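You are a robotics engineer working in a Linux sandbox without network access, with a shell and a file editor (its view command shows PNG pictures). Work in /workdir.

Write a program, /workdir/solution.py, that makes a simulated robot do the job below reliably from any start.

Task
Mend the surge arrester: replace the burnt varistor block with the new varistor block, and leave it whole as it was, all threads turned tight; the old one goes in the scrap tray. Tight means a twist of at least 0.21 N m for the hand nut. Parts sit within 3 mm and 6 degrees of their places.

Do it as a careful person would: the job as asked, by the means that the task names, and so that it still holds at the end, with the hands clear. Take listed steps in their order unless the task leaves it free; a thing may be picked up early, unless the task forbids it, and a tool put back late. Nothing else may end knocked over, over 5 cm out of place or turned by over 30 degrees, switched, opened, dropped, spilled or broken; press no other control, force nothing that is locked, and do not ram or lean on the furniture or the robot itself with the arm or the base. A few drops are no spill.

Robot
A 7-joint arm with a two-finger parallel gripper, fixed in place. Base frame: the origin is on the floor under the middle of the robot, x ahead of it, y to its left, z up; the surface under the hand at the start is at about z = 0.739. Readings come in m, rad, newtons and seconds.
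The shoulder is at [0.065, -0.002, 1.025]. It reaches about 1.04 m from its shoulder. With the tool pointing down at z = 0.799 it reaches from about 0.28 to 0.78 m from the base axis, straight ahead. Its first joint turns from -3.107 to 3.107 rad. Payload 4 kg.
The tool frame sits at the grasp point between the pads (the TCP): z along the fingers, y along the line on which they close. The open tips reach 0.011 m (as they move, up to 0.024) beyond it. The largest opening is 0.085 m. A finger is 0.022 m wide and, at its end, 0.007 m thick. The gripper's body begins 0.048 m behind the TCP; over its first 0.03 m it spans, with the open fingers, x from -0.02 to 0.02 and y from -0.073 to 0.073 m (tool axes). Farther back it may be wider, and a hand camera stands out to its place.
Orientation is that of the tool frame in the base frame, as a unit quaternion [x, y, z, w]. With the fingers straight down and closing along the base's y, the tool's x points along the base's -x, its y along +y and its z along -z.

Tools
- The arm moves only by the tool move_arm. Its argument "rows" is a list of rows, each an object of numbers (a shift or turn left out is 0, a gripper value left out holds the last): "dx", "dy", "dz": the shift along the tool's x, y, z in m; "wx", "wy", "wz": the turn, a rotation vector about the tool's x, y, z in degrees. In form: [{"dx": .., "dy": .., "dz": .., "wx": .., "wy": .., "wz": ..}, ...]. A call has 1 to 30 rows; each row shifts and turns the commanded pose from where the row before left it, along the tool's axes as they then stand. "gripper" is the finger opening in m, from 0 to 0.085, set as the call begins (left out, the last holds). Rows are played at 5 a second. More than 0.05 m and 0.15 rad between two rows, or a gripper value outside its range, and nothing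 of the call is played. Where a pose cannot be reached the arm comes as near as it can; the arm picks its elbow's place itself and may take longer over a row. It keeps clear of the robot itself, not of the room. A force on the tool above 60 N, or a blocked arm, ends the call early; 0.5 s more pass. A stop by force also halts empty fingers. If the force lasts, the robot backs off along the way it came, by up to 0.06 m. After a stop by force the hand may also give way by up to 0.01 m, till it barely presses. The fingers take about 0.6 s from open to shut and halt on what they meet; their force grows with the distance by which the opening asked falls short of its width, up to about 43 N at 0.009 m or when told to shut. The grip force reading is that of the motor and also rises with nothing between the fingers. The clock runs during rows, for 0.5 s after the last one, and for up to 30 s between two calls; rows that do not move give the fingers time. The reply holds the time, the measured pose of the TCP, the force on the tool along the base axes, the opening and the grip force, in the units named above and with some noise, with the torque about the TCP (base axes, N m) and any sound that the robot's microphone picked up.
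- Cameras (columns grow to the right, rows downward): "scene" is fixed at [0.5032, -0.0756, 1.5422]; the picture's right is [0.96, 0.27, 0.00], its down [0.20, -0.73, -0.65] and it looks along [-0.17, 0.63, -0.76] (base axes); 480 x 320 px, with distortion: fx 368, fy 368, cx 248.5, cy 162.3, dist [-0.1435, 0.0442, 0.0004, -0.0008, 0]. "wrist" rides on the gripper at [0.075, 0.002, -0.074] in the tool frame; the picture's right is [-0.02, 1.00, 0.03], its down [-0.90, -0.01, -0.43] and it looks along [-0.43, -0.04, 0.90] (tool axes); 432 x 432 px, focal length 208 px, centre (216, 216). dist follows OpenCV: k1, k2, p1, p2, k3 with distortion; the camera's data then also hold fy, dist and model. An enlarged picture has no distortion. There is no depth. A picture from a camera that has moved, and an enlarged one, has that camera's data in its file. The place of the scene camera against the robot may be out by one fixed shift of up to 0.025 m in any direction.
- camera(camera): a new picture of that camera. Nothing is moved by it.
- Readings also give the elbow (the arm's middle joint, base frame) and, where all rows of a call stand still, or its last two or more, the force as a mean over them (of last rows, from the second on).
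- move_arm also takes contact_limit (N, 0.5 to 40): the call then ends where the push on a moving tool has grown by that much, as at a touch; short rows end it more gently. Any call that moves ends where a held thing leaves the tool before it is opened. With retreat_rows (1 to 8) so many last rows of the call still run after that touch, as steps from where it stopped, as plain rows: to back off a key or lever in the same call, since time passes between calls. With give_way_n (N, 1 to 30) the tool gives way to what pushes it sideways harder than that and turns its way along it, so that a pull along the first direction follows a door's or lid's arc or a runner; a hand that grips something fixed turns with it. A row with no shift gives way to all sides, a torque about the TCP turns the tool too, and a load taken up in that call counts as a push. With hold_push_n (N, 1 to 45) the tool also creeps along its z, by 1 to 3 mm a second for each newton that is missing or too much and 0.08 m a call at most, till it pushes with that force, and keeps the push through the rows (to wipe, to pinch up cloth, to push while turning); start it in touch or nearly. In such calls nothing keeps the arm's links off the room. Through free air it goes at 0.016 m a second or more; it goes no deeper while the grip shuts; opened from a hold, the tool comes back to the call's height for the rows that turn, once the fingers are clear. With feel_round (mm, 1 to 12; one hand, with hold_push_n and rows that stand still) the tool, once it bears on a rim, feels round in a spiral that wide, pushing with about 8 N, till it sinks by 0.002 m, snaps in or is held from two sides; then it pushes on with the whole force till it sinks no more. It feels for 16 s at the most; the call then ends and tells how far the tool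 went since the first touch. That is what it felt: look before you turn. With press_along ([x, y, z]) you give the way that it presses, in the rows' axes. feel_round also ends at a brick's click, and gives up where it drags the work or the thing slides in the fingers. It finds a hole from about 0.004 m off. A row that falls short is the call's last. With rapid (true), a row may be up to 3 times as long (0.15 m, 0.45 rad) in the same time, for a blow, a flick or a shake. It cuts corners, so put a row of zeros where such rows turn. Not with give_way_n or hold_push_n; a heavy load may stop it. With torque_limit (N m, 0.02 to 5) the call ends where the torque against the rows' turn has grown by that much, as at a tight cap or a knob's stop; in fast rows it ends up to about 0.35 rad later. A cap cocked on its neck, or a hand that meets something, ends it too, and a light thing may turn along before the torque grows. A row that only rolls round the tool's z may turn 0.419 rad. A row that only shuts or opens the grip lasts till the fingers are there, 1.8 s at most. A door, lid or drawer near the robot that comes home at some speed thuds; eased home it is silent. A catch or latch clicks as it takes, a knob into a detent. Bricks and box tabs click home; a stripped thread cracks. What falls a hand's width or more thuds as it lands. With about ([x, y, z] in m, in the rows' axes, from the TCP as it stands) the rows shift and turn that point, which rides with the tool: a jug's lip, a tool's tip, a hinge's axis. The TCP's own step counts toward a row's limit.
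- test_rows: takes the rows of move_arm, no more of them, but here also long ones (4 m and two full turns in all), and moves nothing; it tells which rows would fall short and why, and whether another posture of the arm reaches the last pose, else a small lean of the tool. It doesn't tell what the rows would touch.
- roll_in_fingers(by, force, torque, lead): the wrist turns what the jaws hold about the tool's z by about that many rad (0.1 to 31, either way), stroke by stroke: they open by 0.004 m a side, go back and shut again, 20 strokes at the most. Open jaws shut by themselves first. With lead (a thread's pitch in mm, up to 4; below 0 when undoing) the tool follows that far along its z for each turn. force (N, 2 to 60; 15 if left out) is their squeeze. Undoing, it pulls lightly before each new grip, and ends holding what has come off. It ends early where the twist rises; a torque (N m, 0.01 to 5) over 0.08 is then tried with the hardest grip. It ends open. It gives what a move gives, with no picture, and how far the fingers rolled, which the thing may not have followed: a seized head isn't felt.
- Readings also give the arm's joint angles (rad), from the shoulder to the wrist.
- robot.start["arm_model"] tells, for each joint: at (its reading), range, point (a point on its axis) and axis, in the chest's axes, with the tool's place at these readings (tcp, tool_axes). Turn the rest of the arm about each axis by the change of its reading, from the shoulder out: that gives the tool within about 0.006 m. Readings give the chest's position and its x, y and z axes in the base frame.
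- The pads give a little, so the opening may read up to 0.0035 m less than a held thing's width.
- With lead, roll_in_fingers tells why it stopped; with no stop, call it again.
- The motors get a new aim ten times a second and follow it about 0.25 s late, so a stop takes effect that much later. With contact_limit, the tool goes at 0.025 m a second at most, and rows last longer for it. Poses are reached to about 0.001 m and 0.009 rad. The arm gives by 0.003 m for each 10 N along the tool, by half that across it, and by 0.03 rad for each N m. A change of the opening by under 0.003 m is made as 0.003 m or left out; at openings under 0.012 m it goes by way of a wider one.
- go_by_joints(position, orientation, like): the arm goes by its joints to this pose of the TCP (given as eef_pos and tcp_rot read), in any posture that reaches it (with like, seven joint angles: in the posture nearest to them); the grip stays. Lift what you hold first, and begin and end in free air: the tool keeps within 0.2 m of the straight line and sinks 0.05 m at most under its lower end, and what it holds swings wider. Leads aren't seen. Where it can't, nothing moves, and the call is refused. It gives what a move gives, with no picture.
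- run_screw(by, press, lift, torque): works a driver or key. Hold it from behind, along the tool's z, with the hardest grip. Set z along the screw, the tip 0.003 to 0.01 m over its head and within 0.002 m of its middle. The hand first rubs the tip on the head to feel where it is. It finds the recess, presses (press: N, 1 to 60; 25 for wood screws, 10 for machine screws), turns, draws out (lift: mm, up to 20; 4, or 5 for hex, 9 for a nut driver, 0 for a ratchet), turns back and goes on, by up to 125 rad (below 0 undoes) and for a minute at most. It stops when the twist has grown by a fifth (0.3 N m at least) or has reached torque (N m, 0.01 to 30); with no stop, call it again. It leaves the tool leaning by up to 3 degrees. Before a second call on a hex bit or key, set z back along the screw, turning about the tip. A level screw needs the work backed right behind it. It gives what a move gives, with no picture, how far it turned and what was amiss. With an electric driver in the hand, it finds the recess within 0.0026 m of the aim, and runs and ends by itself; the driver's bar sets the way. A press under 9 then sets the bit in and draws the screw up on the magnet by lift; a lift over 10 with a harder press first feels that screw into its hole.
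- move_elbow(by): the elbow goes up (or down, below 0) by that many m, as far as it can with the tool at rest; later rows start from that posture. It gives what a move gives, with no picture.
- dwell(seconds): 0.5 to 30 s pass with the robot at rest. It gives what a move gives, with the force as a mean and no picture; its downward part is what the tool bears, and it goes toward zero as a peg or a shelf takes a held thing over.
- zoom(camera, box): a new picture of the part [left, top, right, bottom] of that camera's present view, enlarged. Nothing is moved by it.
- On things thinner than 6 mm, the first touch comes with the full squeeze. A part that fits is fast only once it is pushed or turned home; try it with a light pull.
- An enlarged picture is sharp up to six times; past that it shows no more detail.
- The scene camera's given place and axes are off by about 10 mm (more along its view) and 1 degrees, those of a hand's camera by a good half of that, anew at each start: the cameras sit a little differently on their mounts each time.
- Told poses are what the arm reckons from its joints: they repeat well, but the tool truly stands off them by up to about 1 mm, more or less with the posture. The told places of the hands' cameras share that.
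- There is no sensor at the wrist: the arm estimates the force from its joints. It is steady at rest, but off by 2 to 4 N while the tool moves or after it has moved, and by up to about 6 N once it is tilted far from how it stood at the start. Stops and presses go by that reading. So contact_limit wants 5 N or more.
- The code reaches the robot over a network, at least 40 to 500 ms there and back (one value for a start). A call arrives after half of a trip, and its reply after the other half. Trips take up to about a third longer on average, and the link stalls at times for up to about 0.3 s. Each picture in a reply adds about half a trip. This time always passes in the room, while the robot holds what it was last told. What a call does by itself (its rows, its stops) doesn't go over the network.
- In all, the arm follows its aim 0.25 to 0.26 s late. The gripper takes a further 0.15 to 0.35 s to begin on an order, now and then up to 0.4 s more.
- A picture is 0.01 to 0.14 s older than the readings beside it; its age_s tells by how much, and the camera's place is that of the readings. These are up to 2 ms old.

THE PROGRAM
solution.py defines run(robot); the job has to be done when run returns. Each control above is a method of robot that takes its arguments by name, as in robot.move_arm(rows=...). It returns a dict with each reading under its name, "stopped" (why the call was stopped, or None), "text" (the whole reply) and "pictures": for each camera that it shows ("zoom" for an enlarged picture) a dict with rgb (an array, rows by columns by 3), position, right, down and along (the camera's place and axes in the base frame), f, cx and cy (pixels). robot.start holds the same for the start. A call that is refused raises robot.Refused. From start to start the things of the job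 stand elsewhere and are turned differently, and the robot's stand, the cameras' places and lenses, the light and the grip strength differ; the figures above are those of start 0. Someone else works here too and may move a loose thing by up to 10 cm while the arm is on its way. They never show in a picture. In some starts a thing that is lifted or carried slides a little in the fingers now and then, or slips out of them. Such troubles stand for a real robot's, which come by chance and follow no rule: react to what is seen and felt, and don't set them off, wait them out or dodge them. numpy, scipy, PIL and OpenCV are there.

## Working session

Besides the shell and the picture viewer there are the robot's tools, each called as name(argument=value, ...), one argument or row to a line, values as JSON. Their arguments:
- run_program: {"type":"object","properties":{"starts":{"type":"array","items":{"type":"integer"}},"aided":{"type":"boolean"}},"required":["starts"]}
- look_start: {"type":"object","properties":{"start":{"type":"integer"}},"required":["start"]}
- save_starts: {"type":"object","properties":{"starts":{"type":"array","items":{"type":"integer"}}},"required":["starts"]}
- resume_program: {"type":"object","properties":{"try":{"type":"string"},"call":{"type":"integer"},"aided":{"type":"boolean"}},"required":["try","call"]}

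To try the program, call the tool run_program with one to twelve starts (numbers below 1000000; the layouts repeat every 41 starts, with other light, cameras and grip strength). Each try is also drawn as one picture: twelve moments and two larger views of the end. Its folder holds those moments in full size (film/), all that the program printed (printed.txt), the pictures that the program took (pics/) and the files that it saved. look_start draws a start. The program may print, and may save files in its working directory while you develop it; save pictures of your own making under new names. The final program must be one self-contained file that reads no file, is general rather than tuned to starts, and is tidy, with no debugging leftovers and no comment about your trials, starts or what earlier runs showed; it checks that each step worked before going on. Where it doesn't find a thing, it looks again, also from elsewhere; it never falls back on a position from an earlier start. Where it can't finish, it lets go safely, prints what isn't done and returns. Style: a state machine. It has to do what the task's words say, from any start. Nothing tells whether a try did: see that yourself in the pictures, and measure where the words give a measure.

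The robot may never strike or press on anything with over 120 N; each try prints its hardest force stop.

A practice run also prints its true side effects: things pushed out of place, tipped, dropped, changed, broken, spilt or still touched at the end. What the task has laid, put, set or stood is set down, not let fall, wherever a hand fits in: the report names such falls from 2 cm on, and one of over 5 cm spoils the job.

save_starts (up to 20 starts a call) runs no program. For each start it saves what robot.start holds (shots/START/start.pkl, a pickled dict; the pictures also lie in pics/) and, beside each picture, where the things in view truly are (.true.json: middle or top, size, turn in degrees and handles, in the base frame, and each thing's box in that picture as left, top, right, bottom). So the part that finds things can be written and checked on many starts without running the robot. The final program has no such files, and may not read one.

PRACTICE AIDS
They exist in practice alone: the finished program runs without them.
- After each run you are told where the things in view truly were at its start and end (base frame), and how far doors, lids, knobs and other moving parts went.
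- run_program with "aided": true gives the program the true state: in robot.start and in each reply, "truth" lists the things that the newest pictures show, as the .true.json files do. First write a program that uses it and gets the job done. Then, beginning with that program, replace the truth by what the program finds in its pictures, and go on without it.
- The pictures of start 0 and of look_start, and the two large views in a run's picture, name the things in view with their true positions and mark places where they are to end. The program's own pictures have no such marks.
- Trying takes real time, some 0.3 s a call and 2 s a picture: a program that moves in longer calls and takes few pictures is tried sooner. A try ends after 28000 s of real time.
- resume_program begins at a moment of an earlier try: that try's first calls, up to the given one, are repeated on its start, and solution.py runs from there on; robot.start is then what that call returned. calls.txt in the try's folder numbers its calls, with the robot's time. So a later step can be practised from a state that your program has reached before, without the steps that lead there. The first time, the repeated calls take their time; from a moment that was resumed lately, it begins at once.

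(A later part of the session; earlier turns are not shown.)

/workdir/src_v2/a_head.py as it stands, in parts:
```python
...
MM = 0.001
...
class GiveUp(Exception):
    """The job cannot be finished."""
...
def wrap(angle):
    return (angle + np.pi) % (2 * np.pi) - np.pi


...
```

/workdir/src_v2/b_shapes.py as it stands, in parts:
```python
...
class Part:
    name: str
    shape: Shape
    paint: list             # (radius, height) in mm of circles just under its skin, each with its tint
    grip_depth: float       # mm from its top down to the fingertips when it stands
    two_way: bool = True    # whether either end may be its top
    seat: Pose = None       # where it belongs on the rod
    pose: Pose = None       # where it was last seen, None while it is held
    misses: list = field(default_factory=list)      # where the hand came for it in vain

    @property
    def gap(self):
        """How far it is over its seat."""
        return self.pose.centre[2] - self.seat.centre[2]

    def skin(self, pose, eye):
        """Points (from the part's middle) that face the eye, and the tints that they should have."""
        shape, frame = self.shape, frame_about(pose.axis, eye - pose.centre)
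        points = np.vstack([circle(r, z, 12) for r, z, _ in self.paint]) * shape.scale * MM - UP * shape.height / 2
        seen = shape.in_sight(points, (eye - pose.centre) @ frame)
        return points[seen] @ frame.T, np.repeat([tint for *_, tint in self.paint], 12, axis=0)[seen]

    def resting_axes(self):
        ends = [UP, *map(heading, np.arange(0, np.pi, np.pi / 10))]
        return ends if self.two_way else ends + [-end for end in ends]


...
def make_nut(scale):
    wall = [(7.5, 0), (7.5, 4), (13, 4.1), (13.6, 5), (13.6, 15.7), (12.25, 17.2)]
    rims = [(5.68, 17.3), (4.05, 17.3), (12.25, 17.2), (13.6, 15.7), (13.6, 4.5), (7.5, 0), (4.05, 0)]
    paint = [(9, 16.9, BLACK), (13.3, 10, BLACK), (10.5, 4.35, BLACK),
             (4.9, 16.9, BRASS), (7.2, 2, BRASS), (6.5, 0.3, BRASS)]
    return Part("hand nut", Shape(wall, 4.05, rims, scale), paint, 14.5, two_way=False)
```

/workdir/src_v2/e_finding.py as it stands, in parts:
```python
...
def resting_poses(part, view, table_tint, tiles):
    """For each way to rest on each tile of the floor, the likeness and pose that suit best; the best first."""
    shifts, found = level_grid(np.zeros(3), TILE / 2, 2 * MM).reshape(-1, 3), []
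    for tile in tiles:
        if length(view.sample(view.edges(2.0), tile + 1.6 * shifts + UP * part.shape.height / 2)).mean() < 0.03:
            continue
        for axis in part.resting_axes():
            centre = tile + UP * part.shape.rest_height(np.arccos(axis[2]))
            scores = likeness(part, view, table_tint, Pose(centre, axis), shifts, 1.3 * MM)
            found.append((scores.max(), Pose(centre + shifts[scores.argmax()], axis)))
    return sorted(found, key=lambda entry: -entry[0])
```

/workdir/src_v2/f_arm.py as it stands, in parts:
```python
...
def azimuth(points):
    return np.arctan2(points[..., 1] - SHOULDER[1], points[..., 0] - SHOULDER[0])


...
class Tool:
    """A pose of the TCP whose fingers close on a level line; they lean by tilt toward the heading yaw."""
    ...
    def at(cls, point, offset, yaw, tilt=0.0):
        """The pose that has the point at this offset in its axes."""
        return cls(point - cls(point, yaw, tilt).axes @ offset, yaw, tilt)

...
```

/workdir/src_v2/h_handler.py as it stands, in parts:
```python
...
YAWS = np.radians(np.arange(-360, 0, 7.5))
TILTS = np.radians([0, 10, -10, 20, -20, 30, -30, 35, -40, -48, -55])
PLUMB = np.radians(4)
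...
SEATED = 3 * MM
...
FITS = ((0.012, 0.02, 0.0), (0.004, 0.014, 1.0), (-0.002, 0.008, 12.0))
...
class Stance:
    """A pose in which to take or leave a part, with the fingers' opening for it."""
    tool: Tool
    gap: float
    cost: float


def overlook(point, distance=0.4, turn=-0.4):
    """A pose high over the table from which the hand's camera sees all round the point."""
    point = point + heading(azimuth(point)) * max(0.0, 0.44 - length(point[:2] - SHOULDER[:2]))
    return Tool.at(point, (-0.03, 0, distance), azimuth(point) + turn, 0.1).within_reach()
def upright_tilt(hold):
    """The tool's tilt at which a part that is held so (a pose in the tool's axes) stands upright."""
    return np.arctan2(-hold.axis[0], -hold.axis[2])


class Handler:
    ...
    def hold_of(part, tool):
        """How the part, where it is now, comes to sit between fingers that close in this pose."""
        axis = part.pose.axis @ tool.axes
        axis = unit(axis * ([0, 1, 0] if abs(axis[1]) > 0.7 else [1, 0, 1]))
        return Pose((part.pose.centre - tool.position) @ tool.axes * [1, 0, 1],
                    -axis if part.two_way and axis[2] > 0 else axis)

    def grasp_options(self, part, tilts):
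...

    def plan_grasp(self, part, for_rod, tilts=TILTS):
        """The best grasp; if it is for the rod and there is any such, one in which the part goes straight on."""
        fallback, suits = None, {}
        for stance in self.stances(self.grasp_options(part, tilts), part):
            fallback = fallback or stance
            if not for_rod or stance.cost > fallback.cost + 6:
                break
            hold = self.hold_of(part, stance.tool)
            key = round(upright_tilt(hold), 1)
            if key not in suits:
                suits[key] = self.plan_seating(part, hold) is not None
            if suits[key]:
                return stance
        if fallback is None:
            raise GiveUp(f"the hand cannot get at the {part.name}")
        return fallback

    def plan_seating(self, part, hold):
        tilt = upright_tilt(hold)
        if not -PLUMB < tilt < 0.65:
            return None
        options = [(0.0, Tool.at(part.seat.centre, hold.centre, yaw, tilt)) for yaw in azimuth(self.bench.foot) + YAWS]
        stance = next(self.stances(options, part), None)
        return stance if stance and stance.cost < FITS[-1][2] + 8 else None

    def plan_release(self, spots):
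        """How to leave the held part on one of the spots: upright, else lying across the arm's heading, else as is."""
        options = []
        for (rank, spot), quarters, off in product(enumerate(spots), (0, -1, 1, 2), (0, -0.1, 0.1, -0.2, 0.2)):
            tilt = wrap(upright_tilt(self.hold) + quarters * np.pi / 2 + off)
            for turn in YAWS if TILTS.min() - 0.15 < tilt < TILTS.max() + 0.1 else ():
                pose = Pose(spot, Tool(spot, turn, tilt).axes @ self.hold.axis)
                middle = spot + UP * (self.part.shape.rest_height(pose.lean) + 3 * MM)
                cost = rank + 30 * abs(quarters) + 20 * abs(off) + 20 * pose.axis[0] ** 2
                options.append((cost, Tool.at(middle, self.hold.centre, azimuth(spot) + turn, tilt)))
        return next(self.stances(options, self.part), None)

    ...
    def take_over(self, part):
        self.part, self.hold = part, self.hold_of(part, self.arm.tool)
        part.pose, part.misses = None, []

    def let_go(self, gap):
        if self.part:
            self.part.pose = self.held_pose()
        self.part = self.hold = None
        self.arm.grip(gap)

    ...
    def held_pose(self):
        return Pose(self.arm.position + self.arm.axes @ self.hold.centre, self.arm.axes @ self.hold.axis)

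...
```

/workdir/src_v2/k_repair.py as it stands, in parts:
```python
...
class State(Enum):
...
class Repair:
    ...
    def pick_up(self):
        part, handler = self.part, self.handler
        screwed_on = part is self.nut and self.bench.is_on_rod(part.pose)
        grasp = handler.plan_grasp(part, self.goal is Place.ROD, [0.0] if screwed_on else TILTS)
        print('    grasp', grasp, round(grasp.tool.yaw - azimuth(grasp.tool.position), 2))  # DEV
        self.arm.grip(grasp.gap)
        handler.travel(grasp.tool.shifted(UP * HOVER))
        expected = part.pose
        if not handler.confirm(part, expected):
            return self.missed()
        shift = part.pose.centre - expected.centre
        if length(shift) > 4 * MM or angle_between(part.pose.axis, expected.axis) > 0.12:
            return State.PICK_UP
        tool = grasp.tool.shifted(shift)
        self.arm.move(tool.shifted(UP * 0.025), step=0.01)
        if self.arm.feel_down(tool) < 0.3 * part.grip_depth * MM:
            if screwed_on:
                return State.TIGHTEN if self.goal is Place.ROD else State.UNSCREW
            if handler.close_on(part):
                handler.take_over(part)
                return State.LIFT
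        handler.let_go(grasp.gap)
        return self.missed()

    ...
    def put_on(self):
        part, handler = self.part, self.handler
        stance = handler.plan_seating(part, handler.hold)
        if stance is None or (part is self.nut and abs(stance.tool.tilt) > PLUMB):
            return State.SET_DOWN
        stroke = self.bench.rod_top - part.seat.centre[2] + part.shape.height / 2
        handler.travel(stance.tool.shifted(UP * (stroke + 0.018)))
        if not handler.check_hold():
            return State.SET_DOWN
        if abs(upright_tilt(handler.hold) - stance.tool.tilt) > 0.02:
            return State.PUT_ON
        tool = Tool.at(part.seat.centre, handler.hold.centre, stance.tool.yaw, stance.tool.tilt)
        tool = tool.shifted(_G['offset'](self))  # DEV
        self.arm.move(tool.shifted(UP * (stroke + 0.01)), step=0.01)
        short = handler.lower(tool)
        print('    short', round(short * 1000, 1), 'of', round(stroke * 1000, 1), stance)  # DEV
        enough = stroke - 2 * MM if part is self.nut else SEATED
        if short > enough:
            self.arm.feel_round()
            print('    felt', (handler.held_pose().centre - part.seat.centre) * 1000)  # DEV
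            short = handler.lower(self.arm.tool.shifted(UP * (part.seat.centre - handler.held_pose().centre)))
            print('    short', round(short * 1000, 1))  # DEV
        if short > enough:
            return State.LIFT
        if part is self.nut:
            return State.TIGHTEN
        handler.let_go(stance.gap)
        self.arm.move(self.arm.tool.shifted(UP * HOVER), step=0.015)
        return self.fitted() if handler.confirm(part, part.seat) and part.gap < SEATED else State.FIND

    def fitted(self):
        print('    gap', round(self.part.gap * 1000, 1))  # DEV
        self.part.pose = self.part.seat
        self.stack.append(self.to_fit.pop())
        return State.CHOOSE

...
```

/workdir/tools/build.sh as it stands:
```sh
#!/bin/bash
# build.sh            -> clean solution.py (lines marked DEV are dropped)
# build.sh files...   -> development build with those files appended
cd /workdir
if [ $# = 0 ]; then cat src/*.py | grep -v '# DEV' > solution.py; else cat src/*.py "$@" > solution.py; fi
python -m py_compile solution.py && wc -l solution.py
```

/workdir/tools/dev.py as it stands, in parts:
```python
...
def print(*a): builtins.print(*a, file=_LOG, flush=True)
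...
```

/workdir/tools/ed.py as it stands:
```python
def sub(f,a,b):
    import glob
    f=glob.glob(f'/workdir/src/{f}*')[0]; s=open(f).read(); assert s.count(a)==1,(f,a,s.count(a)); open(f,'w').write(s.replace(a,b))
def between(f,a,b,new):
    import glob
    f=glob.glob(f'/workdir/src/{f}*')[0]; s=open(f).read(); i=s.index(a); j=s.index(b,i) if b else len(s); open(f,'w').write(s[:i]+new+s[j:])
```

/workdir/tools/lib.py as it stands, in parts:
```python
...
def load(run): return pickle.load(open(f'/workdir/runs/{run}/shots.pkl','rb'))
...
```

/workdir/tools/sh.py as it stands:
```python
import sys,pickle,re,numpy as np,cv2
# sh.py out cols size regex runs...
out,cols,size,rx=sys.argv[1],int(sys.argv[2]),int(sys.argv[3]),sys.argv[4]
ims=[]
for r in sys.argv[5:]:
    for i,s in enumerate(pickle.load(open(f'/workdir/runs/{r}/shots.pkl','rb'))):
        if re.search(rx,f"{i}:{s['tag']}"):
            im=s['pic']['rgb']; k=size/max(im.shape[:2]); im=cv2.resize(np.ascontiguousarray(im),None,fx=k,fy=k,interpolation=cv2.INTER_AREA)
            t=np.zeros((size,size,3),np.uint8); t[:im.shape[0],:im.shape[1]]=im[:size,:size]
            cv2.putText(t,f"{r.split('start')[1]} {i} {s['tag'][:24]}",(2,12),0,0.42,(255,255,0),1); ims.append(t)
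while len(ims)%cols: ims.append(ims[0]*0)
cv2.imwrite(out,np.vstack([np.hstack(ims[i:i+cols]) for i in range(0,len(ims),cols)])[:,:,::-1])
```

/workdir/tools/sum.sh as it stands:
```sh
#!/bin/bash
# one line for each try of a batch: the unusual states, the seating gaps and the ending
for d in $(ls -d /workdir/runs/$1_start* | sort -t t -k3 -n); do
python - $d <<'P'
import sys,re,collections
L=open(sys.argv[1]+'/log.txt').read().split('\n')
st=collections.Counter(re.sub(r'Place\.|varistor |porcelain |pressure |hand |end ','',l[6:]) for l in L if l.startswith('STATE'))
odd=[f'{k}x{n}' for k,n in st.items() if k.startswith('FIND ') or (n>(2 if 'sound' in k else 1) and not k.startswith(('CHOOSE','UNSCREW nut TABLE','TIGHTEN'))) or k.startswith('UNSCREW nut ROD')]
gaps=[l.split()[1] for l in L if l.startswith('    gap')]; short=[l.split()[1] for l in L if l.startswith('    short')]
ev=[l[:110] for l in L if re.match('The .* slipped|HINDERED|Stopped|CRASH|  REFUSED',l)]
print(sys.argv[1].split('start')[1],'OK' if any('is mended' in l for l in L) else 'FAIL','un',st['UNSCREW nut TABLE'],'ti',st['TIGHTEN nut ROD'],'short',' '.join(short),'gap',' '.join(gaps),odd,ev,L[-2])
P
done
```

```bash
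cd /workdir && python - <<'P'
import sys; sys.path.insert(0,'tools')
from ed import *
sub('b_','''    seat: Pose = None       # where it belongs on the rod
''','''    threaded: bool = False
    seat: Pose = None       # where it belongs on the rod
''')
sub('b_','''    misses: list = field''','''    spin: float = np.nan    # its turn from how it sat (less the tool's yaw while it is held), NaN if any will do
    misses: list = field''')
sub('b_','''paint, 14.5, two_way=False)''','''paint, 14.5, two_way=False, threaded=True)''')
between('h_','    def plan_grasp(','    def plan_release(','''    def plan_grasp(self, part, for_rod, tilts=TILTS):
        """The best grasp; if it is for the rod, counting also how well the part goes on in it."""
        easiest, best, least, seatings = None, None, np.inf, {}
        for grasp in self.stances(self.grasp_options(part, tilts), part):
            easiest = easiest or grasp
            if not for_rod or grasp.cost > min(easiest.cost + 6, least):
                break
            hold = self.hold_of(part, grasp.tool)
            key = round(upright_tilt(hold), 1)
            if key not in seatings:
                seatings[key] = self.seatings(part, hold)
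            for seating in seatings[key]:
                cost = grasp.cost + seating.cost_with(part.spin - grasp.tool.yaw)
                if cost < least:
                    best, least = grasp, cost
        if easiest is None:
            raise GiveUp(f"the hand cannot get at the {part.name}")
        return best or easiest

    def seatings(self, part, hold):
        """The stances in which a part that is held so can be put on its seat."""
        tilt = upright_tilt(hold)
        if not -PLUMB < tilt < (PLUMB if part.threaded else 0.65):
            return []
        options = [(0.0, Tool.at(part.seat.centre, hold.centre, yaw, tilt)) for yaw in azimuth(self.bench.foot) + YAWS]
        return [stance for stance in self.stances(options, part) if stance.cost < FITS[-1][2] + 8]

    def plan_seating(self):
        stances = self.seatings(self.part, self.hold)
        return min(stances, key=lambda stance: stance.cost_with(self.part.spin), default=None)

''')
sub('h_','''    gap: float
    cost: float
''','''    gap: float
    cost: float

    def cost_with(self, spin):
        """The cost, raised if a part that is held with this spin is left turned otherwise than it sat."""
        return self.cost + 3.0 * (abs(wrap(spin + self.tool.yaw)) > PLUMB)
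''')
sub('h_','''        part.pose, part.misses = None, []
''','''        part.pose, part.misses = None, []
        part.spin -= self.arm.tool.yaw
''')
sub('h_','''            self.part.pose = self.held_pose()
''','''            self.part.pose = self.held_pose()
            self.part.spin += self.arm.tool.yaw
''')
sub('k_','''        stance = handler.plan_seating(part, handler.hold)
        if stance is None or (part is self.nut and abs(stance.tool.tilt) > PLUMB):
''','''        stance = handler.plan_seating()
        if stance is None:
''')
sub('k_','''part.shape.height / 2))
        bench.parts''','''part.shape.height / 2))
            part.spin = np.nan if part.threaded else 0.0
        bench.parts''')
sub('k_','screwed_on = part is self.nut and','screwed_on = part.threaded and')
sub('k_','enough = stroke - 2 * MM if part is self.nut else SEATED','enough = stroke - 2 * MM if part.threaded else SEATED')
sub('k_','''        if part is self.nut:
            return State.TIGHTEN''','''        if part.threaded:
            return State.TIGHTEN''')
sub('k_',"print('    gap', round(self.part.gap * 1000, 1))","print('    gap', round(self.part.gap * 1000, 1)); print('    spin', np.round(np.degrees(wrap(self.part.spin))))")
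P
sed -i "s/'gap',' '.join(gaps),odd/'gap',' '.join(gaps),'spin',' '.join(l.split()[1] for l in L if l.startswith('    spin')),odd/" tools/sum.sh
grep -n 'Part(' src/*.py; tools/build.sh tools/dev.py
```

```text
src/b_shapes.py:96:    return Part(name, washer(15.2, 22.7, 0.65, scale), paint, 19.5)
src/b_shapes.py:101:    return Part("pressure disc", washer(15.2, 11.4, 0.75, scale), paint, 9.8)
src/b_shapes.py:110:    return Part("porcelain housing", Shape(wall, 16.6, rims, scale, width=42.4), paint, 19, two_way=False)
src/b_shapes.py:115:    return Part("end plate", washer(23.6, 11.4, 1.2, scale), paint, 9.8)
src/b_shapes.py:123:    return Part("hand nut", Shape(wall, 4.05, rims, scale), paint, 14.5, two_way=False, threaded=True)
1548 solution.py
```

run_program(
  starts=[26,27,28,29,61,62,63,64,65,66,59,60],
  aided=true,
)

```text
start 26: the program ran to its end; ended at 807 s after 208 calls; force stops 0; side effects: none; picture: runs/026_start26/film.png
truly, at the start (base frame, m): varistor block middle [0.372, 0.422, 0.753], turned 102.0 degrees; porcelain housing middle [0.341, 0.596, 0.809], turned -38.0 degrees; end plate middle [0.341, 0.596, 0.854], turned -38.0 degrees; hand nut middle [0.341, 0.596, 0.869], turned -38.0 degrees; scrap tray top [0.516, 0.507, 0.746], turned -38.0 degrees
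truly, at the end (base frame, m): porcelain housing middle [0.34, 0.595, 0.809], turned -38.0 degrees; end plate middle [0.341, 0.596, 0.854], turned -39.0 degrees; hand nut middle [0.341, 0.596, 0.869], turned -24.0 degrees; burnt varistor block middle [0.518, 0.51, 0.757], turned -138.0 degrees; scrap tray top [0.516, 0.507, 0.746], turned -38.0 degrees; scrap tray middle [0.516, 0.507, 0.756], turned -38.0 degrees; leaflet middle [0.499, 0.778, 0.884], turned -41.0 degrees

start 27: the program ran to its end; ended at 880 s after 246 calls; force stops 0; side effects: none; picture: runs/026_start27/film.png
truly, at the start (base frame, m): varistor block middle [0.356, 0.491, 0.758], turned 127.0 degrees; porcelain housing middle [0.288, 0.639, 0.819], turned -37.0 degrees; end plate middle [0.288, 0.639, 0.869], turned -37.0 degrees; hand nut middle [0.288, 0.639, 0.885], turned 155.0 degrees; scrap tray top [0.477, 0.36, 0.749], turned 135.0 degrees
truly, at the end (base frame, m): porcelain housing middle [0.287, 0.641, 0.819], turned -37.0 degrees; end plate middle [0.288, 0.64, 0.869], turned -36.0 degrees; hand nut middle [0.288, 0.639, 0.884], turned -71.0 degrees; burnt varistor block middle [0.479, 0.363, 0.761], turned -67.0 degrees; scrap tray top [0.478, 0.361, 0.749], turned 134.0 degrees; scrap tray middle [0.478, 0.361, 0.759], turned 134.0 degrees

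start 28: the program ran to its end; ended at 799 s after 238 calls; force stops 0; side effects: none; picture: runs/026_start28/film.png
truly, at the start (base frame, m): varistor block middle [0.439, 0.372, 0.759], turned 22.0 degrees; porcelain housing middle [0.467, 0.558, 0.818], turned -46.0 degrees; end plate middle [0.467, 0.558, 0.865], turned -46.0 degrees; hand nut middle [0.467, 0.558, 0.881], turned 9.0 degrees; scrap tray top [0.64, 0.381, 0.752], turned -40.0 degrees
truly, at the end (base frame, m): porcelain housing middle [0.467, 0.558, 0.818], turned -46.0 degrees; end plate middle [0.467, 0.559, 0.865], turned -47.0 degrees; hand nut middle [0.467, 0.558, 0.88], turned -139.0 degrees; burnt varistor block middle [0.645, 0.383, 0.763], turned 38.0 degrees; scrap tray top [0.64, 0.381, 0.752], turned -40.0 degrees; scrap tray middle [0.64, 0.381, 0.764], turned -40.0 degrees

start 29: the program ran to its end; ended at 755 s after 263 calls; force stops 0; side effects: none; picture: runs/026_start29/film.png
truly, at the start (base frame, m): varistor block middle [0.36, 0.382, 0.756], turned -132.0 degrees; porcelain housing middle [0.22, 0.641, 0.814], turned -34.0 degrees; end plate middle [0.22, 0.641, 0.862], turned -34.0 degrees; hand nut middle [0.22, 0.641, 0.878], turned 131.0 degrees; scrap tray top [0.432, 0.522, 0.748], turned 1.0 degrees
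truly, at the end (base frame, m): porcelain housing middle [0.221, 0.641, 0.814], turned -35.0 degrees; end plate middle [0.221, 0.64, 0.862], turned -31.0 degrees; hand nut middle [0.22, 0.641, 0.877], turned 28.0 degrees; burnt varistor block middle [0.435, 0.522, 0.76], turned -48.0 degrees; scrap tray top [0.432, 0.522, 0.748], turned 1.0 degrees; scrap tray middle [0.432, 0.522, 0.76], turned 1.0 degrees

start 61: the program ran to its end; ended at 719 s after 206 calls; force stops 0; side effects: none; picture: runs/026_start61/film.png
truly, at the start (base frame, m): varistor block middle [0.614, 0.289, 0.749], turned 43.0 degrees; porcelain housing middle [0.635, 0.201, 0.809], turned -83.0 degrees; end plate middle [0.635, 0.201, 0.857], turned -83.0 degrees; hand nut middle [0.635, 0.201, 0.873], turned 60.0 degrees; scrap tray top [0.607, -0.046, 0.741], turned -68.0 degrees
truly, at the end (base frame, m): porcelain housing middle [0.636, 0.201, 0.809], turned -83.0 degrees; end plate middle [0.636, 0.201, 0.856], turned -83.0 degrees; hand nut middle [0.635, 0.201, 0.871], turned -80.0 degrees; burnt varistor block middle [0.61, -0.046, 0.753], turned -107.0 degrees; scrap tray top [0.607, -0.046, 0.741], turned -68.0 degrees; scrap tray middle [0.607, -0.046, 0.751], turned -68.0 degrees

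start 62: the program ran to its end; ended at 881 s after 268 calls; force stops 0; side effects: none; picture: runs/026_start62/film.png
truly, at the start (base frame, m): varistor block middle [0.524, 0.126, 0.753], turned -150.0 degrees; porcelain housing middle [0.471, 0.421, 0.812], turned -55.0 degrees; end plate middle [0.471, 0.421, 0.859], turned -55.0 degrees; hand nut middle [0.471, 0.421, 0.873], turned -55.0 degrees; scrap tray top [0.622, 0.203, 0.745], turned -60.0 degrees
truly, at the end (base frame, m): porcelain housing middle [0.47, 0.421, 0.812], turned -55.0 degrees; end plate middle [0.47, 0.421, 0.859], turned -56.0 degrees; hand nut middle [0.471, 0.421, 0.873], turned -130.0 degrees; burnt varistor block middle [0.625, 0.205, 0.757], turned -80.0 degrees; scrap tray top [0.622, 0.203, 0.745], turned -60.0 degrees; scrap tray middle [0.622, 0.203, 0.756], turned -60.0 degrees; leaflet middle [0.694, 0.487, 0.867], turned -48.0 degrees

start 63: the program ran to its end; ended at 767 s after 220 calls; force stops 0; side effects: none; picture: runs/026_start63/film.png
truly, at the start (base frame, m): varistor block middle [0.698, -0.07, 0.756], turned -86.0 degrees; porcelain housing middle [0.65, 0.061, 0.813], turned -85.0 degrees; end plate middle [0.65, 0.061, 0.86], turned -85.0 degrees; hand nut middle [0.65, 0.061, 0.874], turned -85.0 degrees; scrap tray top [0.652, -0.313, 0.748], turned -76.0 degrees
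truly, at the end (base frame, m): porcelain housing middle [0.649, 0.062, 0.813], turned -85.0 degrees; burnt varistor block middle [0.654, -0.314, 0.76], turned -111.0 degrees; scrap tray top [0.652, -0.313, 0.748], turned -76.0 degrees; scrap tray middle [0.652, -0.313, 0.759], turned -76.0 degrees

start 64: the program ran to its end; ended at 837 s after 269 calls; force stops 0; side effects: none; picture: runs/026_start64/film.png
truly, at the start (base frame, m): varistor block middle [0.382, 0.471, 0.742], turned -59.0 degrees; porcelain housing middle [0.293, 0.533, 0.799], turned -32.0 degrees; end plate middle [0.293, 0.533, 0.846], turned -32.0 degrees; hand nut middle [0.293, 0.533, 0.86], turned -32.0 degrees; scrap tray top [0.49, 0.336, 0.734], turned -69.0 degrees; scrap tray middle [0.49, 0.336, 0.745], turned -69.0 degrees
truly, at the end (base frame, m): porcelain housing middle [0.293, 0.533, 0.799], turned -33.0 degrees; end plate middle [0.293, 0.533, 0.846], turned -33.0 degrees; hand nut middle [0.293, 0.533, 0.86], turned -41.0 degrees; burnt varistor block middle [0.491, 0.335, 0.746], turned -106.0 degrees; scrap tray top [0.49, 0.336, 0.734], turned -69.0 degrees; scrap tray middle [0.49, 0.336, 0.745], turned -69.0 degrees

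start 65: the program ran to its end; ended at 879 s after 279 calls; force stops 0; side effects: none; picture: runs/026_start65/film.png
truly, at the start (base frame, m): varistor block middle [0.372, 0.321, 0.75], turned -21.0 degrees; porcelain housing middle [0.472, 0.434, 0.814], turned -48.0 degrees; end plate middle [0.472, 0.434, 0.866], turned -48.0 degrees; hand nut middle [0.472, 0.434, 0.885], turned -120.0 degrees; scrap tray top [0.566, 0.259, 0.741], turned -13.0 degrees; scrap tray middle [0.566, 0.259, 0.752], turned -13.0 degrees; leaflet middle [0.699, 0.582, 0.866], turned -49.0 degrees
truly, at the end (base frame, m): porcelain housing middle [0.471, 0.435, 0.814], turned -48.0 degrees; end plate middle [0.472, 0.435, 0.866], turned -48.0 degrees; hand nut middle [0.472, 0.434, 0.882], turned -17.0 degrees; burnt varistor block middle [0.57, 0.259, 0.754], turned -52.0 degrees; scrap tray top [0.566, 0.259, 0.741], turned -13.0 degrees; scrap tray middle [0.566, 0.259, 0.752], turned -13.0 degrees

start 66: the program ran to its end; ended at 922 s after 269 calls; force stops 0; side effects: none; picture: runs/026_start66/film.png
truly, at the start (base frame, m): varistor block middle [0.106, -0.49, 0.745], turned -63.0 degrees; porcelain housing middle [0.203, -0.577, 0.809], turned -131.0 degrees; end plate middle [0.203, -0.577, 0.861], turned -131.0 degrees; hand nut middle [0.203, -0.577, 0.877], turned -131.0 degrees; scrap tray top [-0.018, -0.775, 0.736], turned -134.0 degrees
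truly, at the end (base frame, m): porcelain housing middle [0.203, -0.576, 0.809], turned -131.0 degrees; end plate middle [0.203, -0.577, 0.861], turned -131.0 degrees; hand nut middle [0.203, -0.577, 0.877], turned -50.0 degrees; burnt varistor block middle [-0.02, -0.775, 0.749], turned -53.0 degrees; scrap tray top [-0.018, -0.775, 0.736], turned -134.0 degrees; scrap tray middle [-0.018, -0.775, 0.747], turned -134.0 degrees

start 59: the program ran to its end; ended at 543 s after 203 calls; force stops 0; side effects: none; picture: runs/026_start59/film.png
truly, at the start (base frame, m): varistor block middle [0.139, 0.501, 0.745], turned 67.0 degrees; porcelain housing middle [0.018, 0.609, 0.802], turned -6.0 degrees; end plate middle [0.018, 0.609, 0.847], turned -6.0 degrees; hand nut middle [0.018, 0.609, 0.864], turned 88.0 degrees; scrap tray top [0.346, 0.585, 0.737], turned 18.0 degrees
truly, at the end (base frame, m): varistor block middle [0.018, 0.609, 0.773], turned -6.0 degrees; varistor block middle [0.018, 0.609, 0.796], turned -6.0 degrees; varistor block middle [0.019, 0.61, 0.819], turned 77.0 degrees; pressure disc middle [0.277, 0.416, 0.739], turned -45.0 degrees; porcelain housing middle [0.229, 0.431, 0.773], turned -31.0 degrees; end plate middle [0.166, 0.591, 0.739], turned -21.0 degrees; hand nut middle [0.034, 0.464, 0.742], turned -92.0 degrees; burnt varistor block middle [0.346, 0.586, 0.749], turned -21.0 degrees; scrap tray top [0.346, 0.585, 0.737], turned 18.0 degrees

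start 60: the program ran to its end; ended at 737 s after 262 calls; force stops 0; side effects: none; picture: runs/026_start60/film.png
truly, at the start (base frame, m): varistor block middle [0.276, 0.338, 0.76], turned -126.0 degrees; porcelain housing middle [0.317, 0.513, 0.822], turned -42.0 degrees; end plate middle [0.317, 0.513, 0.872], turned -42.0 degrees; hand nut middle [0.317, 0.513, 0.889], turned -104.0 degrees; scrap tray top [0.446, 0.302, 0.752], turned -171.0 degrees
truly, at the end (base frame, m): porcelain housing middle [0.316, 0.514, 0.822], turned -47.0 degrees; end plate middle [0.317, 0.514, 0.872], turned -37.0 degrees; hand nut middle [0.317, 0.513, 0.887], turned -83.0 degrees; burnt varistor block middle [0.449, 0.3, 0.765], turned -98.0 degrees; scrap tray top [0.446, 0.302, 0.752], turned -171.0 degrees; scrap tray middle [0.446, 0.302, 0.764], turned -171.0 degrees
```

```bash
cd /workdir && tools/sum.sh 026; tail -45 runs/026_start59/log.txt | cut -c1-250
```

```text
26 OK un 4 ti 4 short -0.4 -0.5 -0.4 0.2 6.6 gap -0.1 0.4 -0.7 -0.2 -0.5 spin nan 0.0 1.0 0.0 nan [] [] CPU 30
27 OK un 4 ti 4 short -0.9 -0.6 -1.4 -0.4 8.3 gap -0.4 -0.4 -0.7 -0.2 -1.0 spin nan 3.0 -0.0 1.0 nan ['PICK_UP disc RODx3', 'LIFT disc RODx3', 'PUT_ON disc RODx2', 'FIND disc RODx1'] ['The pressure disc slipped out of the fingers.'] CPU 39
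28 OK un 3 ti 4 short 0.2 -0.2 -0.3 -0.3 -0.1 7.7 gap -0.7 -0.3 -0.2 -0.5 0.1 0.1 spin nan 1.0 0.0 0.0 -0.0 nan [] [] CPU 36
29 OK un 2 ti 3 short -0.2 -0.7 0.2 -0.8 0.3 5.5 gap -0.4 -0.5 1.0 -0.3 0.6 -0.2 spin nan 1.0 -0.0 -0.0 -0.0 nan ['PICK_UP nut TABLEx3', 'LIFT nut TABLEx3', 'SET_DOWN nut TABLEx3', 'FIND nut TABLEx1'] ['The hand nut slipped out of the fingers.'] CPU 43
59 FAIL un 3 ti 0 short -0.2 gap -0.1 spin nan ['FIND disc RODx1'] ['Stopped, as the pressure disc was not found. Not done: the pressure disc is not fitted; the porcelain housing '] CPU 69
60 OK un 2 ti 3 short -0.2 -0.6 -0.3 -0.2 -0.6 -0.0 7.2 gap -0.8 -0.4 -0.7 0.1 -1.0 0.0 -0.8 spin nan -0.0 -0.0 1.0 0.0 0.0 nan [] [] CPU 41
61 OK un 3 ti 4 short -0.1 0.7 -0.3 0.7 8.6 gap 0.0 1.1 -0.4 0.4 0.0 spin nan 1.0 -1.0 -0.0 nan [] [] CPU 30
62 OK un 4 ti 3 short 0.1 -0.2 0.1 -0.0 -0.7 0.3 7.5 gap -0.6 -0.3 -0.4 0.7 -0.4 -0.1 -0.2 spin nan -0.0 0.0 -0.0 -0.0 -0.0 nan [] [] CPU 39
63 OK un 3 ti 3 short 0.3 0.1 -0.0 0.5 5.8 gap 0.1 0.2 -0.1 0.5 -0.0 spin nan 1.0 -0.0 -1.0 nan ['PICK_UP plate RODx2', 'LIFT plate RODx2', 'FIND plate RODx1'] ['The end plate slipped out of the fingers.'] CPU 34
64 OK un 4 ti 3 short -0.1 0.1 -0.2 -0.0 -0.3 -0.2 5.9 gap -0.6 -0.0 -0.9 -0.2 -0.4 0.0 -0.4 spin nan -0.0 1.0 1.0 -1.0 -0.0 nan [] [] CPU 39
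65 OK un 3 ti 4 short -0.2 -0.3 -0.2 -0.2 -0.8 0.1 8.7 gap -0.1 -0.6 -0.6 -0.0 -0.9 0.2 -0.6 spin nan 0.0 -0.0 1.0 -0.0 -0.0 nan ['PICK_UP disc RODx2', 'FIND disc RODx1'] [] CPU 45
66 OK un 3 ti 3 short 0.1 0.4 -0.2 -0.1 -0.2 -0.1 7.0 gap -0.4 -0.4 0.0 -0.1 -0.8 -0.2 -1.1 spin nan -0.0 -0.0 -0.0 0.0 -1.0 nan [] [] CPU 40
  167 move_arm 10  t 457.1 p [0.5983, 0.2076, 1.0006] F [-1.0, -1.9, 1.1] g 0.0848 q [0.31, 0.63, -0.18, 1.14, 0.18, 1.31, 2.36]  
  168 pic 59 0.15
  169 move_arm 15  t 461.8 p [0.3197, 0.4831, 0.9986] F [-0.1, -1.2, 1.5] g 0.0848 q [1.12, 0.67, 0.02, 1.05, 0.05, 1.5, 0.64]  
  170 pic 60 0.15
    rough 0.71 Pose(centre=array([0.2773, 0.4167, 0.7414]), axis=array([0., 0., 1.]))
  171 pic 61 0.03719999999999995
    examine [0.66 0.66 0.   0.   0.  ] [0.72 0.72 0.3  0.3  0.31] Pose(centre=array([0.2767, 0.4162, 0.7403]), axis=array([ 0.0073, -0.0055,  1.    ]))
  172 move_arm 14  t 468.4 p [0.2311, 0.4361, 0.9361] F [0.5, -1.2, 0.4] g 0.0848 q [1.12, 0.5, -0.22, 1.59, 0.22, 1.09, 1.31]  
  173 pic 62 0.03719999999999995
    confirm pressure disc [ 0.2974 -0.0715  0.0001] 0.22 0.02
  174 move_arm 30  t 475.5 p [0.3844, 0.4126, 0.9982] F [-1.3, -0.7, 0.9] g 0.0848 q [1.11, 0.6, 0.49, 1.23, -0.35, 1.44, -0.88]  
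  175 pic 63 0.15
    rough 0.33 Pose(centre=array([0.2773, 0.4167, 0.7414]), axis=array([0., 0., 1.]))
  176 pic 64 0.03719999999999995
    examine [0.3 0.3 0.  0.  0. ] [0.75 0.75 0.33 0.34 0.29] Pose(centre=array([0.2759, 0.4163, 0.7392]), axis=array([-0.0031,  0.0068,  1.    ]))
  177 move_arm 30  t 486.2 p [0.2302, 0.4361, 0.9357] F [0.9, -2.5, -1.8] g 0.0848 q [1.13, 0.5, -0.19, 1.59, 0.22, 1.09, 1.33]  
  178 pic 65 0.03719999999999995
    confirm pressure disc [ 0.3277 -0.0883 -0.0004] 0.22 0.01
  179 move_arm 16  t 490.5 p [0.5041, 0.4503, 0.9997] F [-0.9, -0.3, 1.1] g 0.0848 q [0.84, 0.96, 0.09, 0.47, -0.01, 1.79, 0.69]  
  180 pic 66 0.15
  181 move_arm 10  t 494.2 p [0.3656, 0.5539, 0.9982] F [0.8, -3.3, 1.1] g 0.0848 q [1.1, 0.96, 0.04, 0.48, 0.04, 1.78, 0.69]  
  182 pic 67 0.15
  183 move_arm 10  t 499.0 p [0.198, 0.6176, 1.0002] F [-0.2, -3.2, 1.7] g 0.0848 q [1.38, 0.96, 0.03, 0.48, 0.04, 1.78, 0.67]  
  184 pic 68 0.15
  185 move_arm 10  t 505.2 p [0.1, 0.4816, 0.9992] F [0.3, -2.2, 1.4] g 0.0848 q [1.52, 0.51, -0.01, 1.34, 0.06, 1.37, 0.62]  
  186 pic 69 0.15
  187 move_arm 11  t 510.3 p [0.296, 0.4223, 0.9994] F [0.7, -2.3, 0.4] g 0.0848 q [1.18, 0.51, 0.15, 1.34, -0.01, 1.38, 0.67]  
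  188 pic 70 0.15
  189 move_arm 10  t 514.2 p [0.4413, 0.3075, 1.0] F [0.4, -1.8, 0.9] g 0.0848 q [0.86, 0.53, 0.25, 1.31, -0.06, 1.4, 0.72]  
  190 pic 71 0.15
  191 move_arm 9  t 517.5 p [0.5804, 0.3611, 1.0003] F [0.7, -3.6, 2.7] g 0.0848 q [0.69, 0.96, 0.26, 0.48, -0.15, 1.78, 0.75]  
  192 pic 72 0.15
  193 move_arm 22  t 522.9 p [-0.0248, 0.6259, 0.9974] F [0.3, -0.7, 1.1] g 0.0848 q [1.73, 0.95, -0.01, 0.5, 0.07, 1.76, 0.67]  
  194 pic 73 0.15
  195 move_arm 10  t 529.0 p [-0.1191, 0.456, 1.0003] F [2.6, -2.0, 0.9] g 0.0848 q [1.72, 0.58, -0.47, 1.29, 0.3, 1.43, 0.42]  
  196 pic 74 0.15
  197 move_arm 24  t 535.6 p [0.5355, 0.0962, 1.0001] F [0.3, -2.0, 0.8] g 0.0848 q [0.38, 0.52, 0.25, 1.33, -0.06, 1.38, 0.71]  
  198 pic 75 0.15
  199 move_arm 10  t 539.1 p [0.6499, 0.2288, 0.9992] F [0.1, -0.1, 1.8] g 0.0848 q [0.44, 0.97, 0.21, 0.47, -0.1, 1.8, 0.72]  
  200 pic 76 0.15
Stopped, as the pressure disc was not found. Not done: the pressure disc is not fitted; the porcelain housing is not fitted; the end plate is not fitted; the hand nut is not fitted.
  201 move_arm 1 {'gripper': 0.085} t 540.7 p [0.6498, 0.2288, 0.9992] F [0.2, -0.2, 1.9] g 0.0848 q [0.44, 0.97, 0.21, 0.47, -0.1, 1.8, 0.72]  
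  202 move_arm 2  t 541.7 p [0.6498, 0.2288, 0.9992] F [0.2, -0.3, 1.5] g 0.0848 q [0.44, 0.97, 0.21, 0.47, -0.1, 1.8, 0.72]  
  203 move_arm 4  t 543.1 p [0.6087, 0.2112, 1.0841] F [0.4, -1.8, 0.5] g 0.0848 q [0.45, 0.82, 0.2, 0.49, -0.08, 1.92, 0.73]  
CPU 69
```

View /workdir/runs/026_start59/film.png

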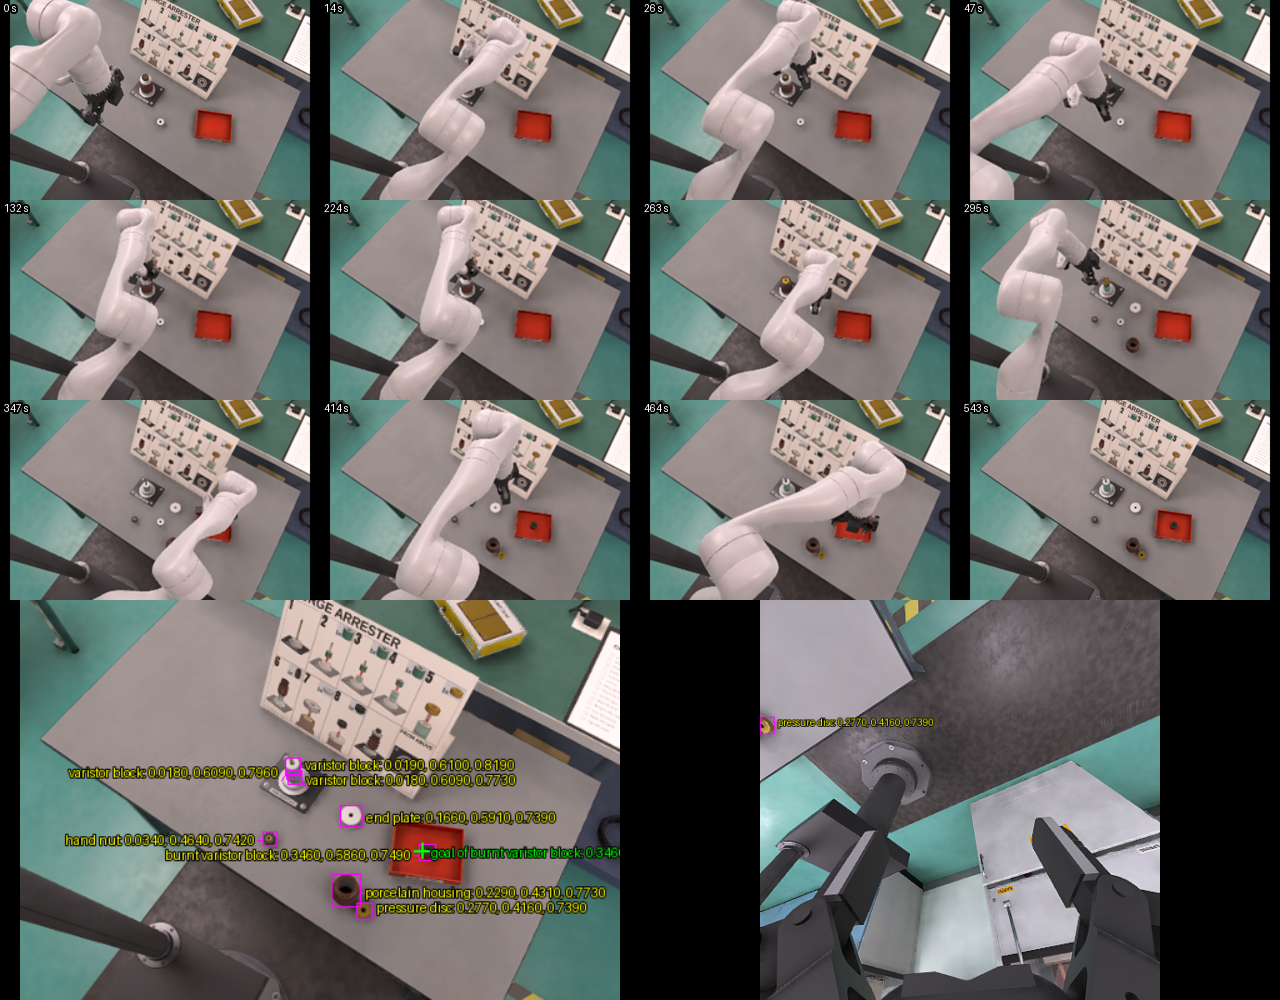

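```bash
cd /workdir && rm -f v/a.png; grep -n -E 'STATE .*disc|confirm pressure|pic (3[89]|4[0-9])|release' runs/026_start59/log.txt | cut -c1-220 | tail -32; python tools/sh.py v/a.png 5 260 '^(4[0-6]|6[125]):' 026_start59
```

```text
65:    release Stance(tool=Tool(position=array([0.033, 0.462, 0.764]), yaw=np.float64(0.5797185227589317), tilt=np.float64(0.00011002255417968954)), gap=np.float64(0.04719999999999991), cost=np.float64(0.0098814340675311
90:    release Stance(tool=Tool(position=array([0.1653, 0.5904, 0.7612]), yaw=np.float64(0.34597428099659466), tilt=np.float64(0.0011788712735611995)), gap=np.float64(0.06719999999999986), cost=np.float64(0.0096545386997
115:    release Stance(tool=Tool(position=array([0.2278, 0.4303, 0.8191]), yaw=np.float64(0.15154528258375866), tilt=np.float64(-0.0005800300965210781)), gap=np.float64(0.06239999999999986), cost=np.float64(0.00950007784
131:STATE PICK_UP pressure disc Place.TABLE
136:    confirm pressure disc [-0.1449  0.0986  0.1634] 0.71 0.6
140:STATE LIFT pressure disc Place.TABLE
144:STATE SET_DOWN pressure disc Place.TABLE
145:    release Stance(tool=Tool(position=array([0.3297, 0.4265, 0.7625]), yaw=np.float64(-0.040741291491724674), tilt=np.float64(-0.003820325345012421)), gap=np.float64(0.0503999999999999), cost=np.float64(0.00953409240
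156:    confirm pressure disc [-1.0664 -0.5664 -0.0021] 0.91 0.08
157:STATE CHOOSE pressure disc Place.TABLE
172:    release Stance(tool=Tool(position=array([0.346 , 0.5851, 0.7681]), yaw=np.float64(0.3301686313033887), tilt=np.float64(0.004239799564869529)), gap=np.float64(0.0503999999999999), cost=np.float64(0.078109223629042
187:  119 pic 38 0.03719999999999995
194:  124 pic 39 0.03719999999999995
198:  126 pic 40 0.03719999999999995
205:  131 pic 41 0.03719999999999995
210:STATE PICK_UP pressure disc Place.ROD
214:  134 pic 42 0.03719999999999995
215:    confirm pressure disc [-0.0563 -0.4246  0.    ] 0.0 0.0
216:STATE FIND pressure disc Place.ROD
220:  138 pic 43 0.15
222:  139 pic 44 0.03719999999999995
225:  141 pic 45 0.03719999999999995
226:    confirm pressure disc [ 0.4916 -0.2976  0.001 ] 0.22 0.01
228:  143 pic 46 0.15
230:  144 pic 47 0.03719999999999995
233:  146 pic 48 0.03719999999999995
234:    confirm pressure disc [0.1584 0.1551 0.0011] 0.22 0.01
236:  148 pic 49 0.15
264:    confirm pressure disc [ 0.2974 -0.0715  0.0001] 0.22 0.02
272:    confirm pressure disc [ 0.3277 -0.0883 -0.0004] 0.22 0.01
```

View /workdir/v/a.png

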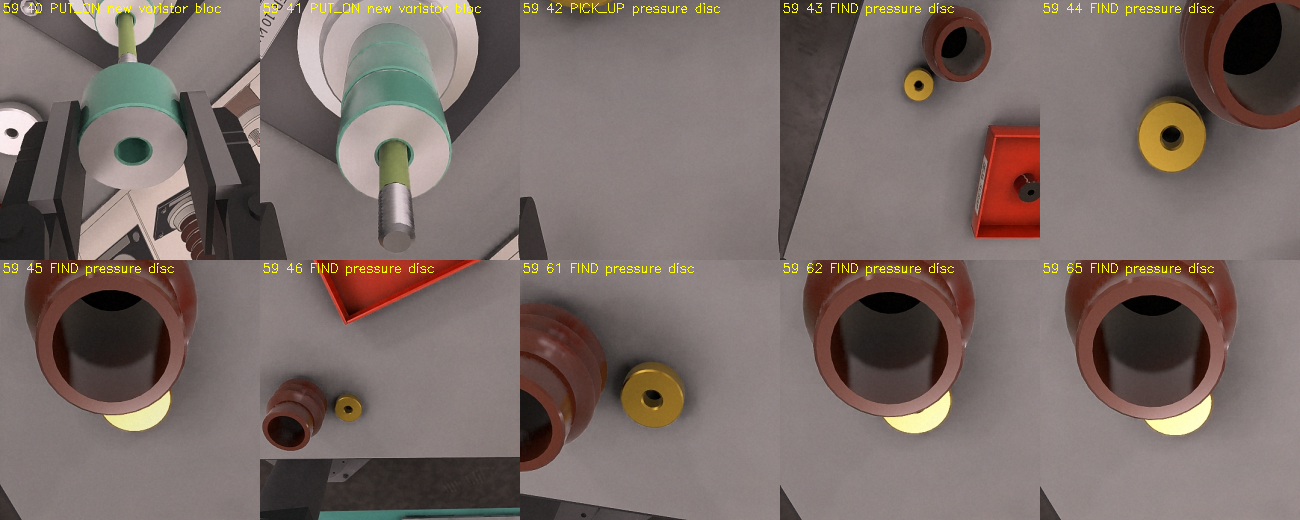

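```bash
cd /workdir && python - <<'P'
import pickle,glob,numpy as np,re
s=pickle.load(open('runs/026_start59/shots.pkl','rb'))
print(str(s[42]['truth'])[:600])
P
for d in runs/0{16,21,26}_start*; do grep -B2 -H 'STATE FIND ' $d/log.txt | grep confirm | cut -c1-130; done
```

```text
[{'name': 'varistor block', 'centre': [0.019, 0.61, 0.819], 'size': [0.03, 0.03, 0.023], 'yaw': 77.0, 'tilt': 0, 'foot_top_z': [0.808, 0.83]}, {'name': 'pressure disc', 'centre': [0.277, 0.416, 0.739], 'size': [0.03, 0.03, 0.011], 'yaw': -45.0, 'tilt': 0, 'foot_top_z': [0.733, 0.745]}, {'name': 'porcelain housing', 'centre': [0.229, 0.431, 0.773], 'size': [0.055, 0.055, 0.079], 'yaw': -31.0, 'tilt': 0, 'foot_top_z': [0.733, 0.813]}, {'name': 'end plate', 'centre': [0.166, 0.591, 0.739], 'size': [0.048, 0.048, 0.011], 'yaw': -21.0, 'tilt': 0, 'foot_top_z': [0.733, 0.745]}, {'name': 'hand nut', 
runs/016_start130/log.txt-    confirm sound varistor block [-1.7715 -0.1744 -0.0002] 0.0 0.0
runs/016_start132/log.txt-    confirm porcelain housing [ 2.72   -5.2191  0.    ] 0.01 0.0
runs/016_start142/log.txt-    confirm sound varistor block [0.7276 0.0793 0.0002] 0.0 0.0
runs/021_start170/log.txt-    confirm pressure disc [ 0.0851  0.8854 -0.0001] 0.0 0.0
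runs/021_start171/log.txt-    confirm new varistor block [-0.0331 -0.2085 -0.0002] 0.0 0.0
runs/026_start59/log.txt-    confirm pressure disc [-0.0563 -0.4246  0.    ] 0.0 0.0
runs/026_start65/log.txt-    confirm pressure disc [ 0.5433  0.4023 -0.    ] 0.0 0.0
```

```bash
cd /workdir && cat > tools/moved.py <<'P'
import pickle,glob,sys,numpy as np
for d in sorted(sum((glob.glob(f'/workdir/runs/{n}_start*') for n in sys.argv[1:]),[])):
    try: S=pickle.load(open(d+'/shots.pkl','rb'))
    except Exception: continue
    last={}
    for i,s in enumerate(S):
        for t in s['truth'] or []:
            n=t['name']
            if n=='varistor block' or 'centre' not in t: continue
            c=np.array(t['centre'])
            if n in last:
                j,c0=last[n]
                handled=any(n in S[k]['tag'] and not S[k]['tag'].startswith(('PICK_UP','FIND')) for k in range(j,i+1))
                if np.linalg.norm((c-c0)[:2])>0.008 and not handled: print(d[-12:],n,'moved',np.round((c-c0)*1000),'between',j,S[j]['tag'],'and',i,s['tag'])
            last[n]=(i,c)
P
python tools/moved.py 008 009 010 011 012 013 014 016 021 026
```

```text
s/011_start9 hand nut moved [37. 45.  0.] between 52 PUT_ON end plate and 53 PICK_UP hand nut
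/012_start12 porcelain housing moved [ -8. -75.   0.] between 55 PUT_ON pressure disc and 56 PICK_UP porcelain housing
/013_start13 pressure disc moved [-15. -56.   0.] between 42 LIFT new varistor block and 50 PICK_UP pressure disc
/014_start17 hand nut moved [ 90. 100.   0.] between 59 LIFT porcelain housing and 60 FIND porcelain housing
/014_start45 scrap tray moved [-169. -170.    0.] between 49 LIFT burnt varistor block and 53 LIFT burnt varistor block
016_start132 porcelain housing moved [ 57. -25.   0.] between 50 PUT_ON pressure disc and 51 PICK_UP porcelain housing
021_start164 pressure disc moved [58.  3.  0.] between 42 PICK_UP pressure disc and 43 FIND pressure disc
021_start170 pressure disc moved [17. 80.  0.] between 36 SET_DOWN sound varistor block and 51 FIND pressure disc
/026_start65 pressure disc moved [ 86. -32.   0.] between 49 PICK_UP sound varistor block and 58 FIND pressure disc
```

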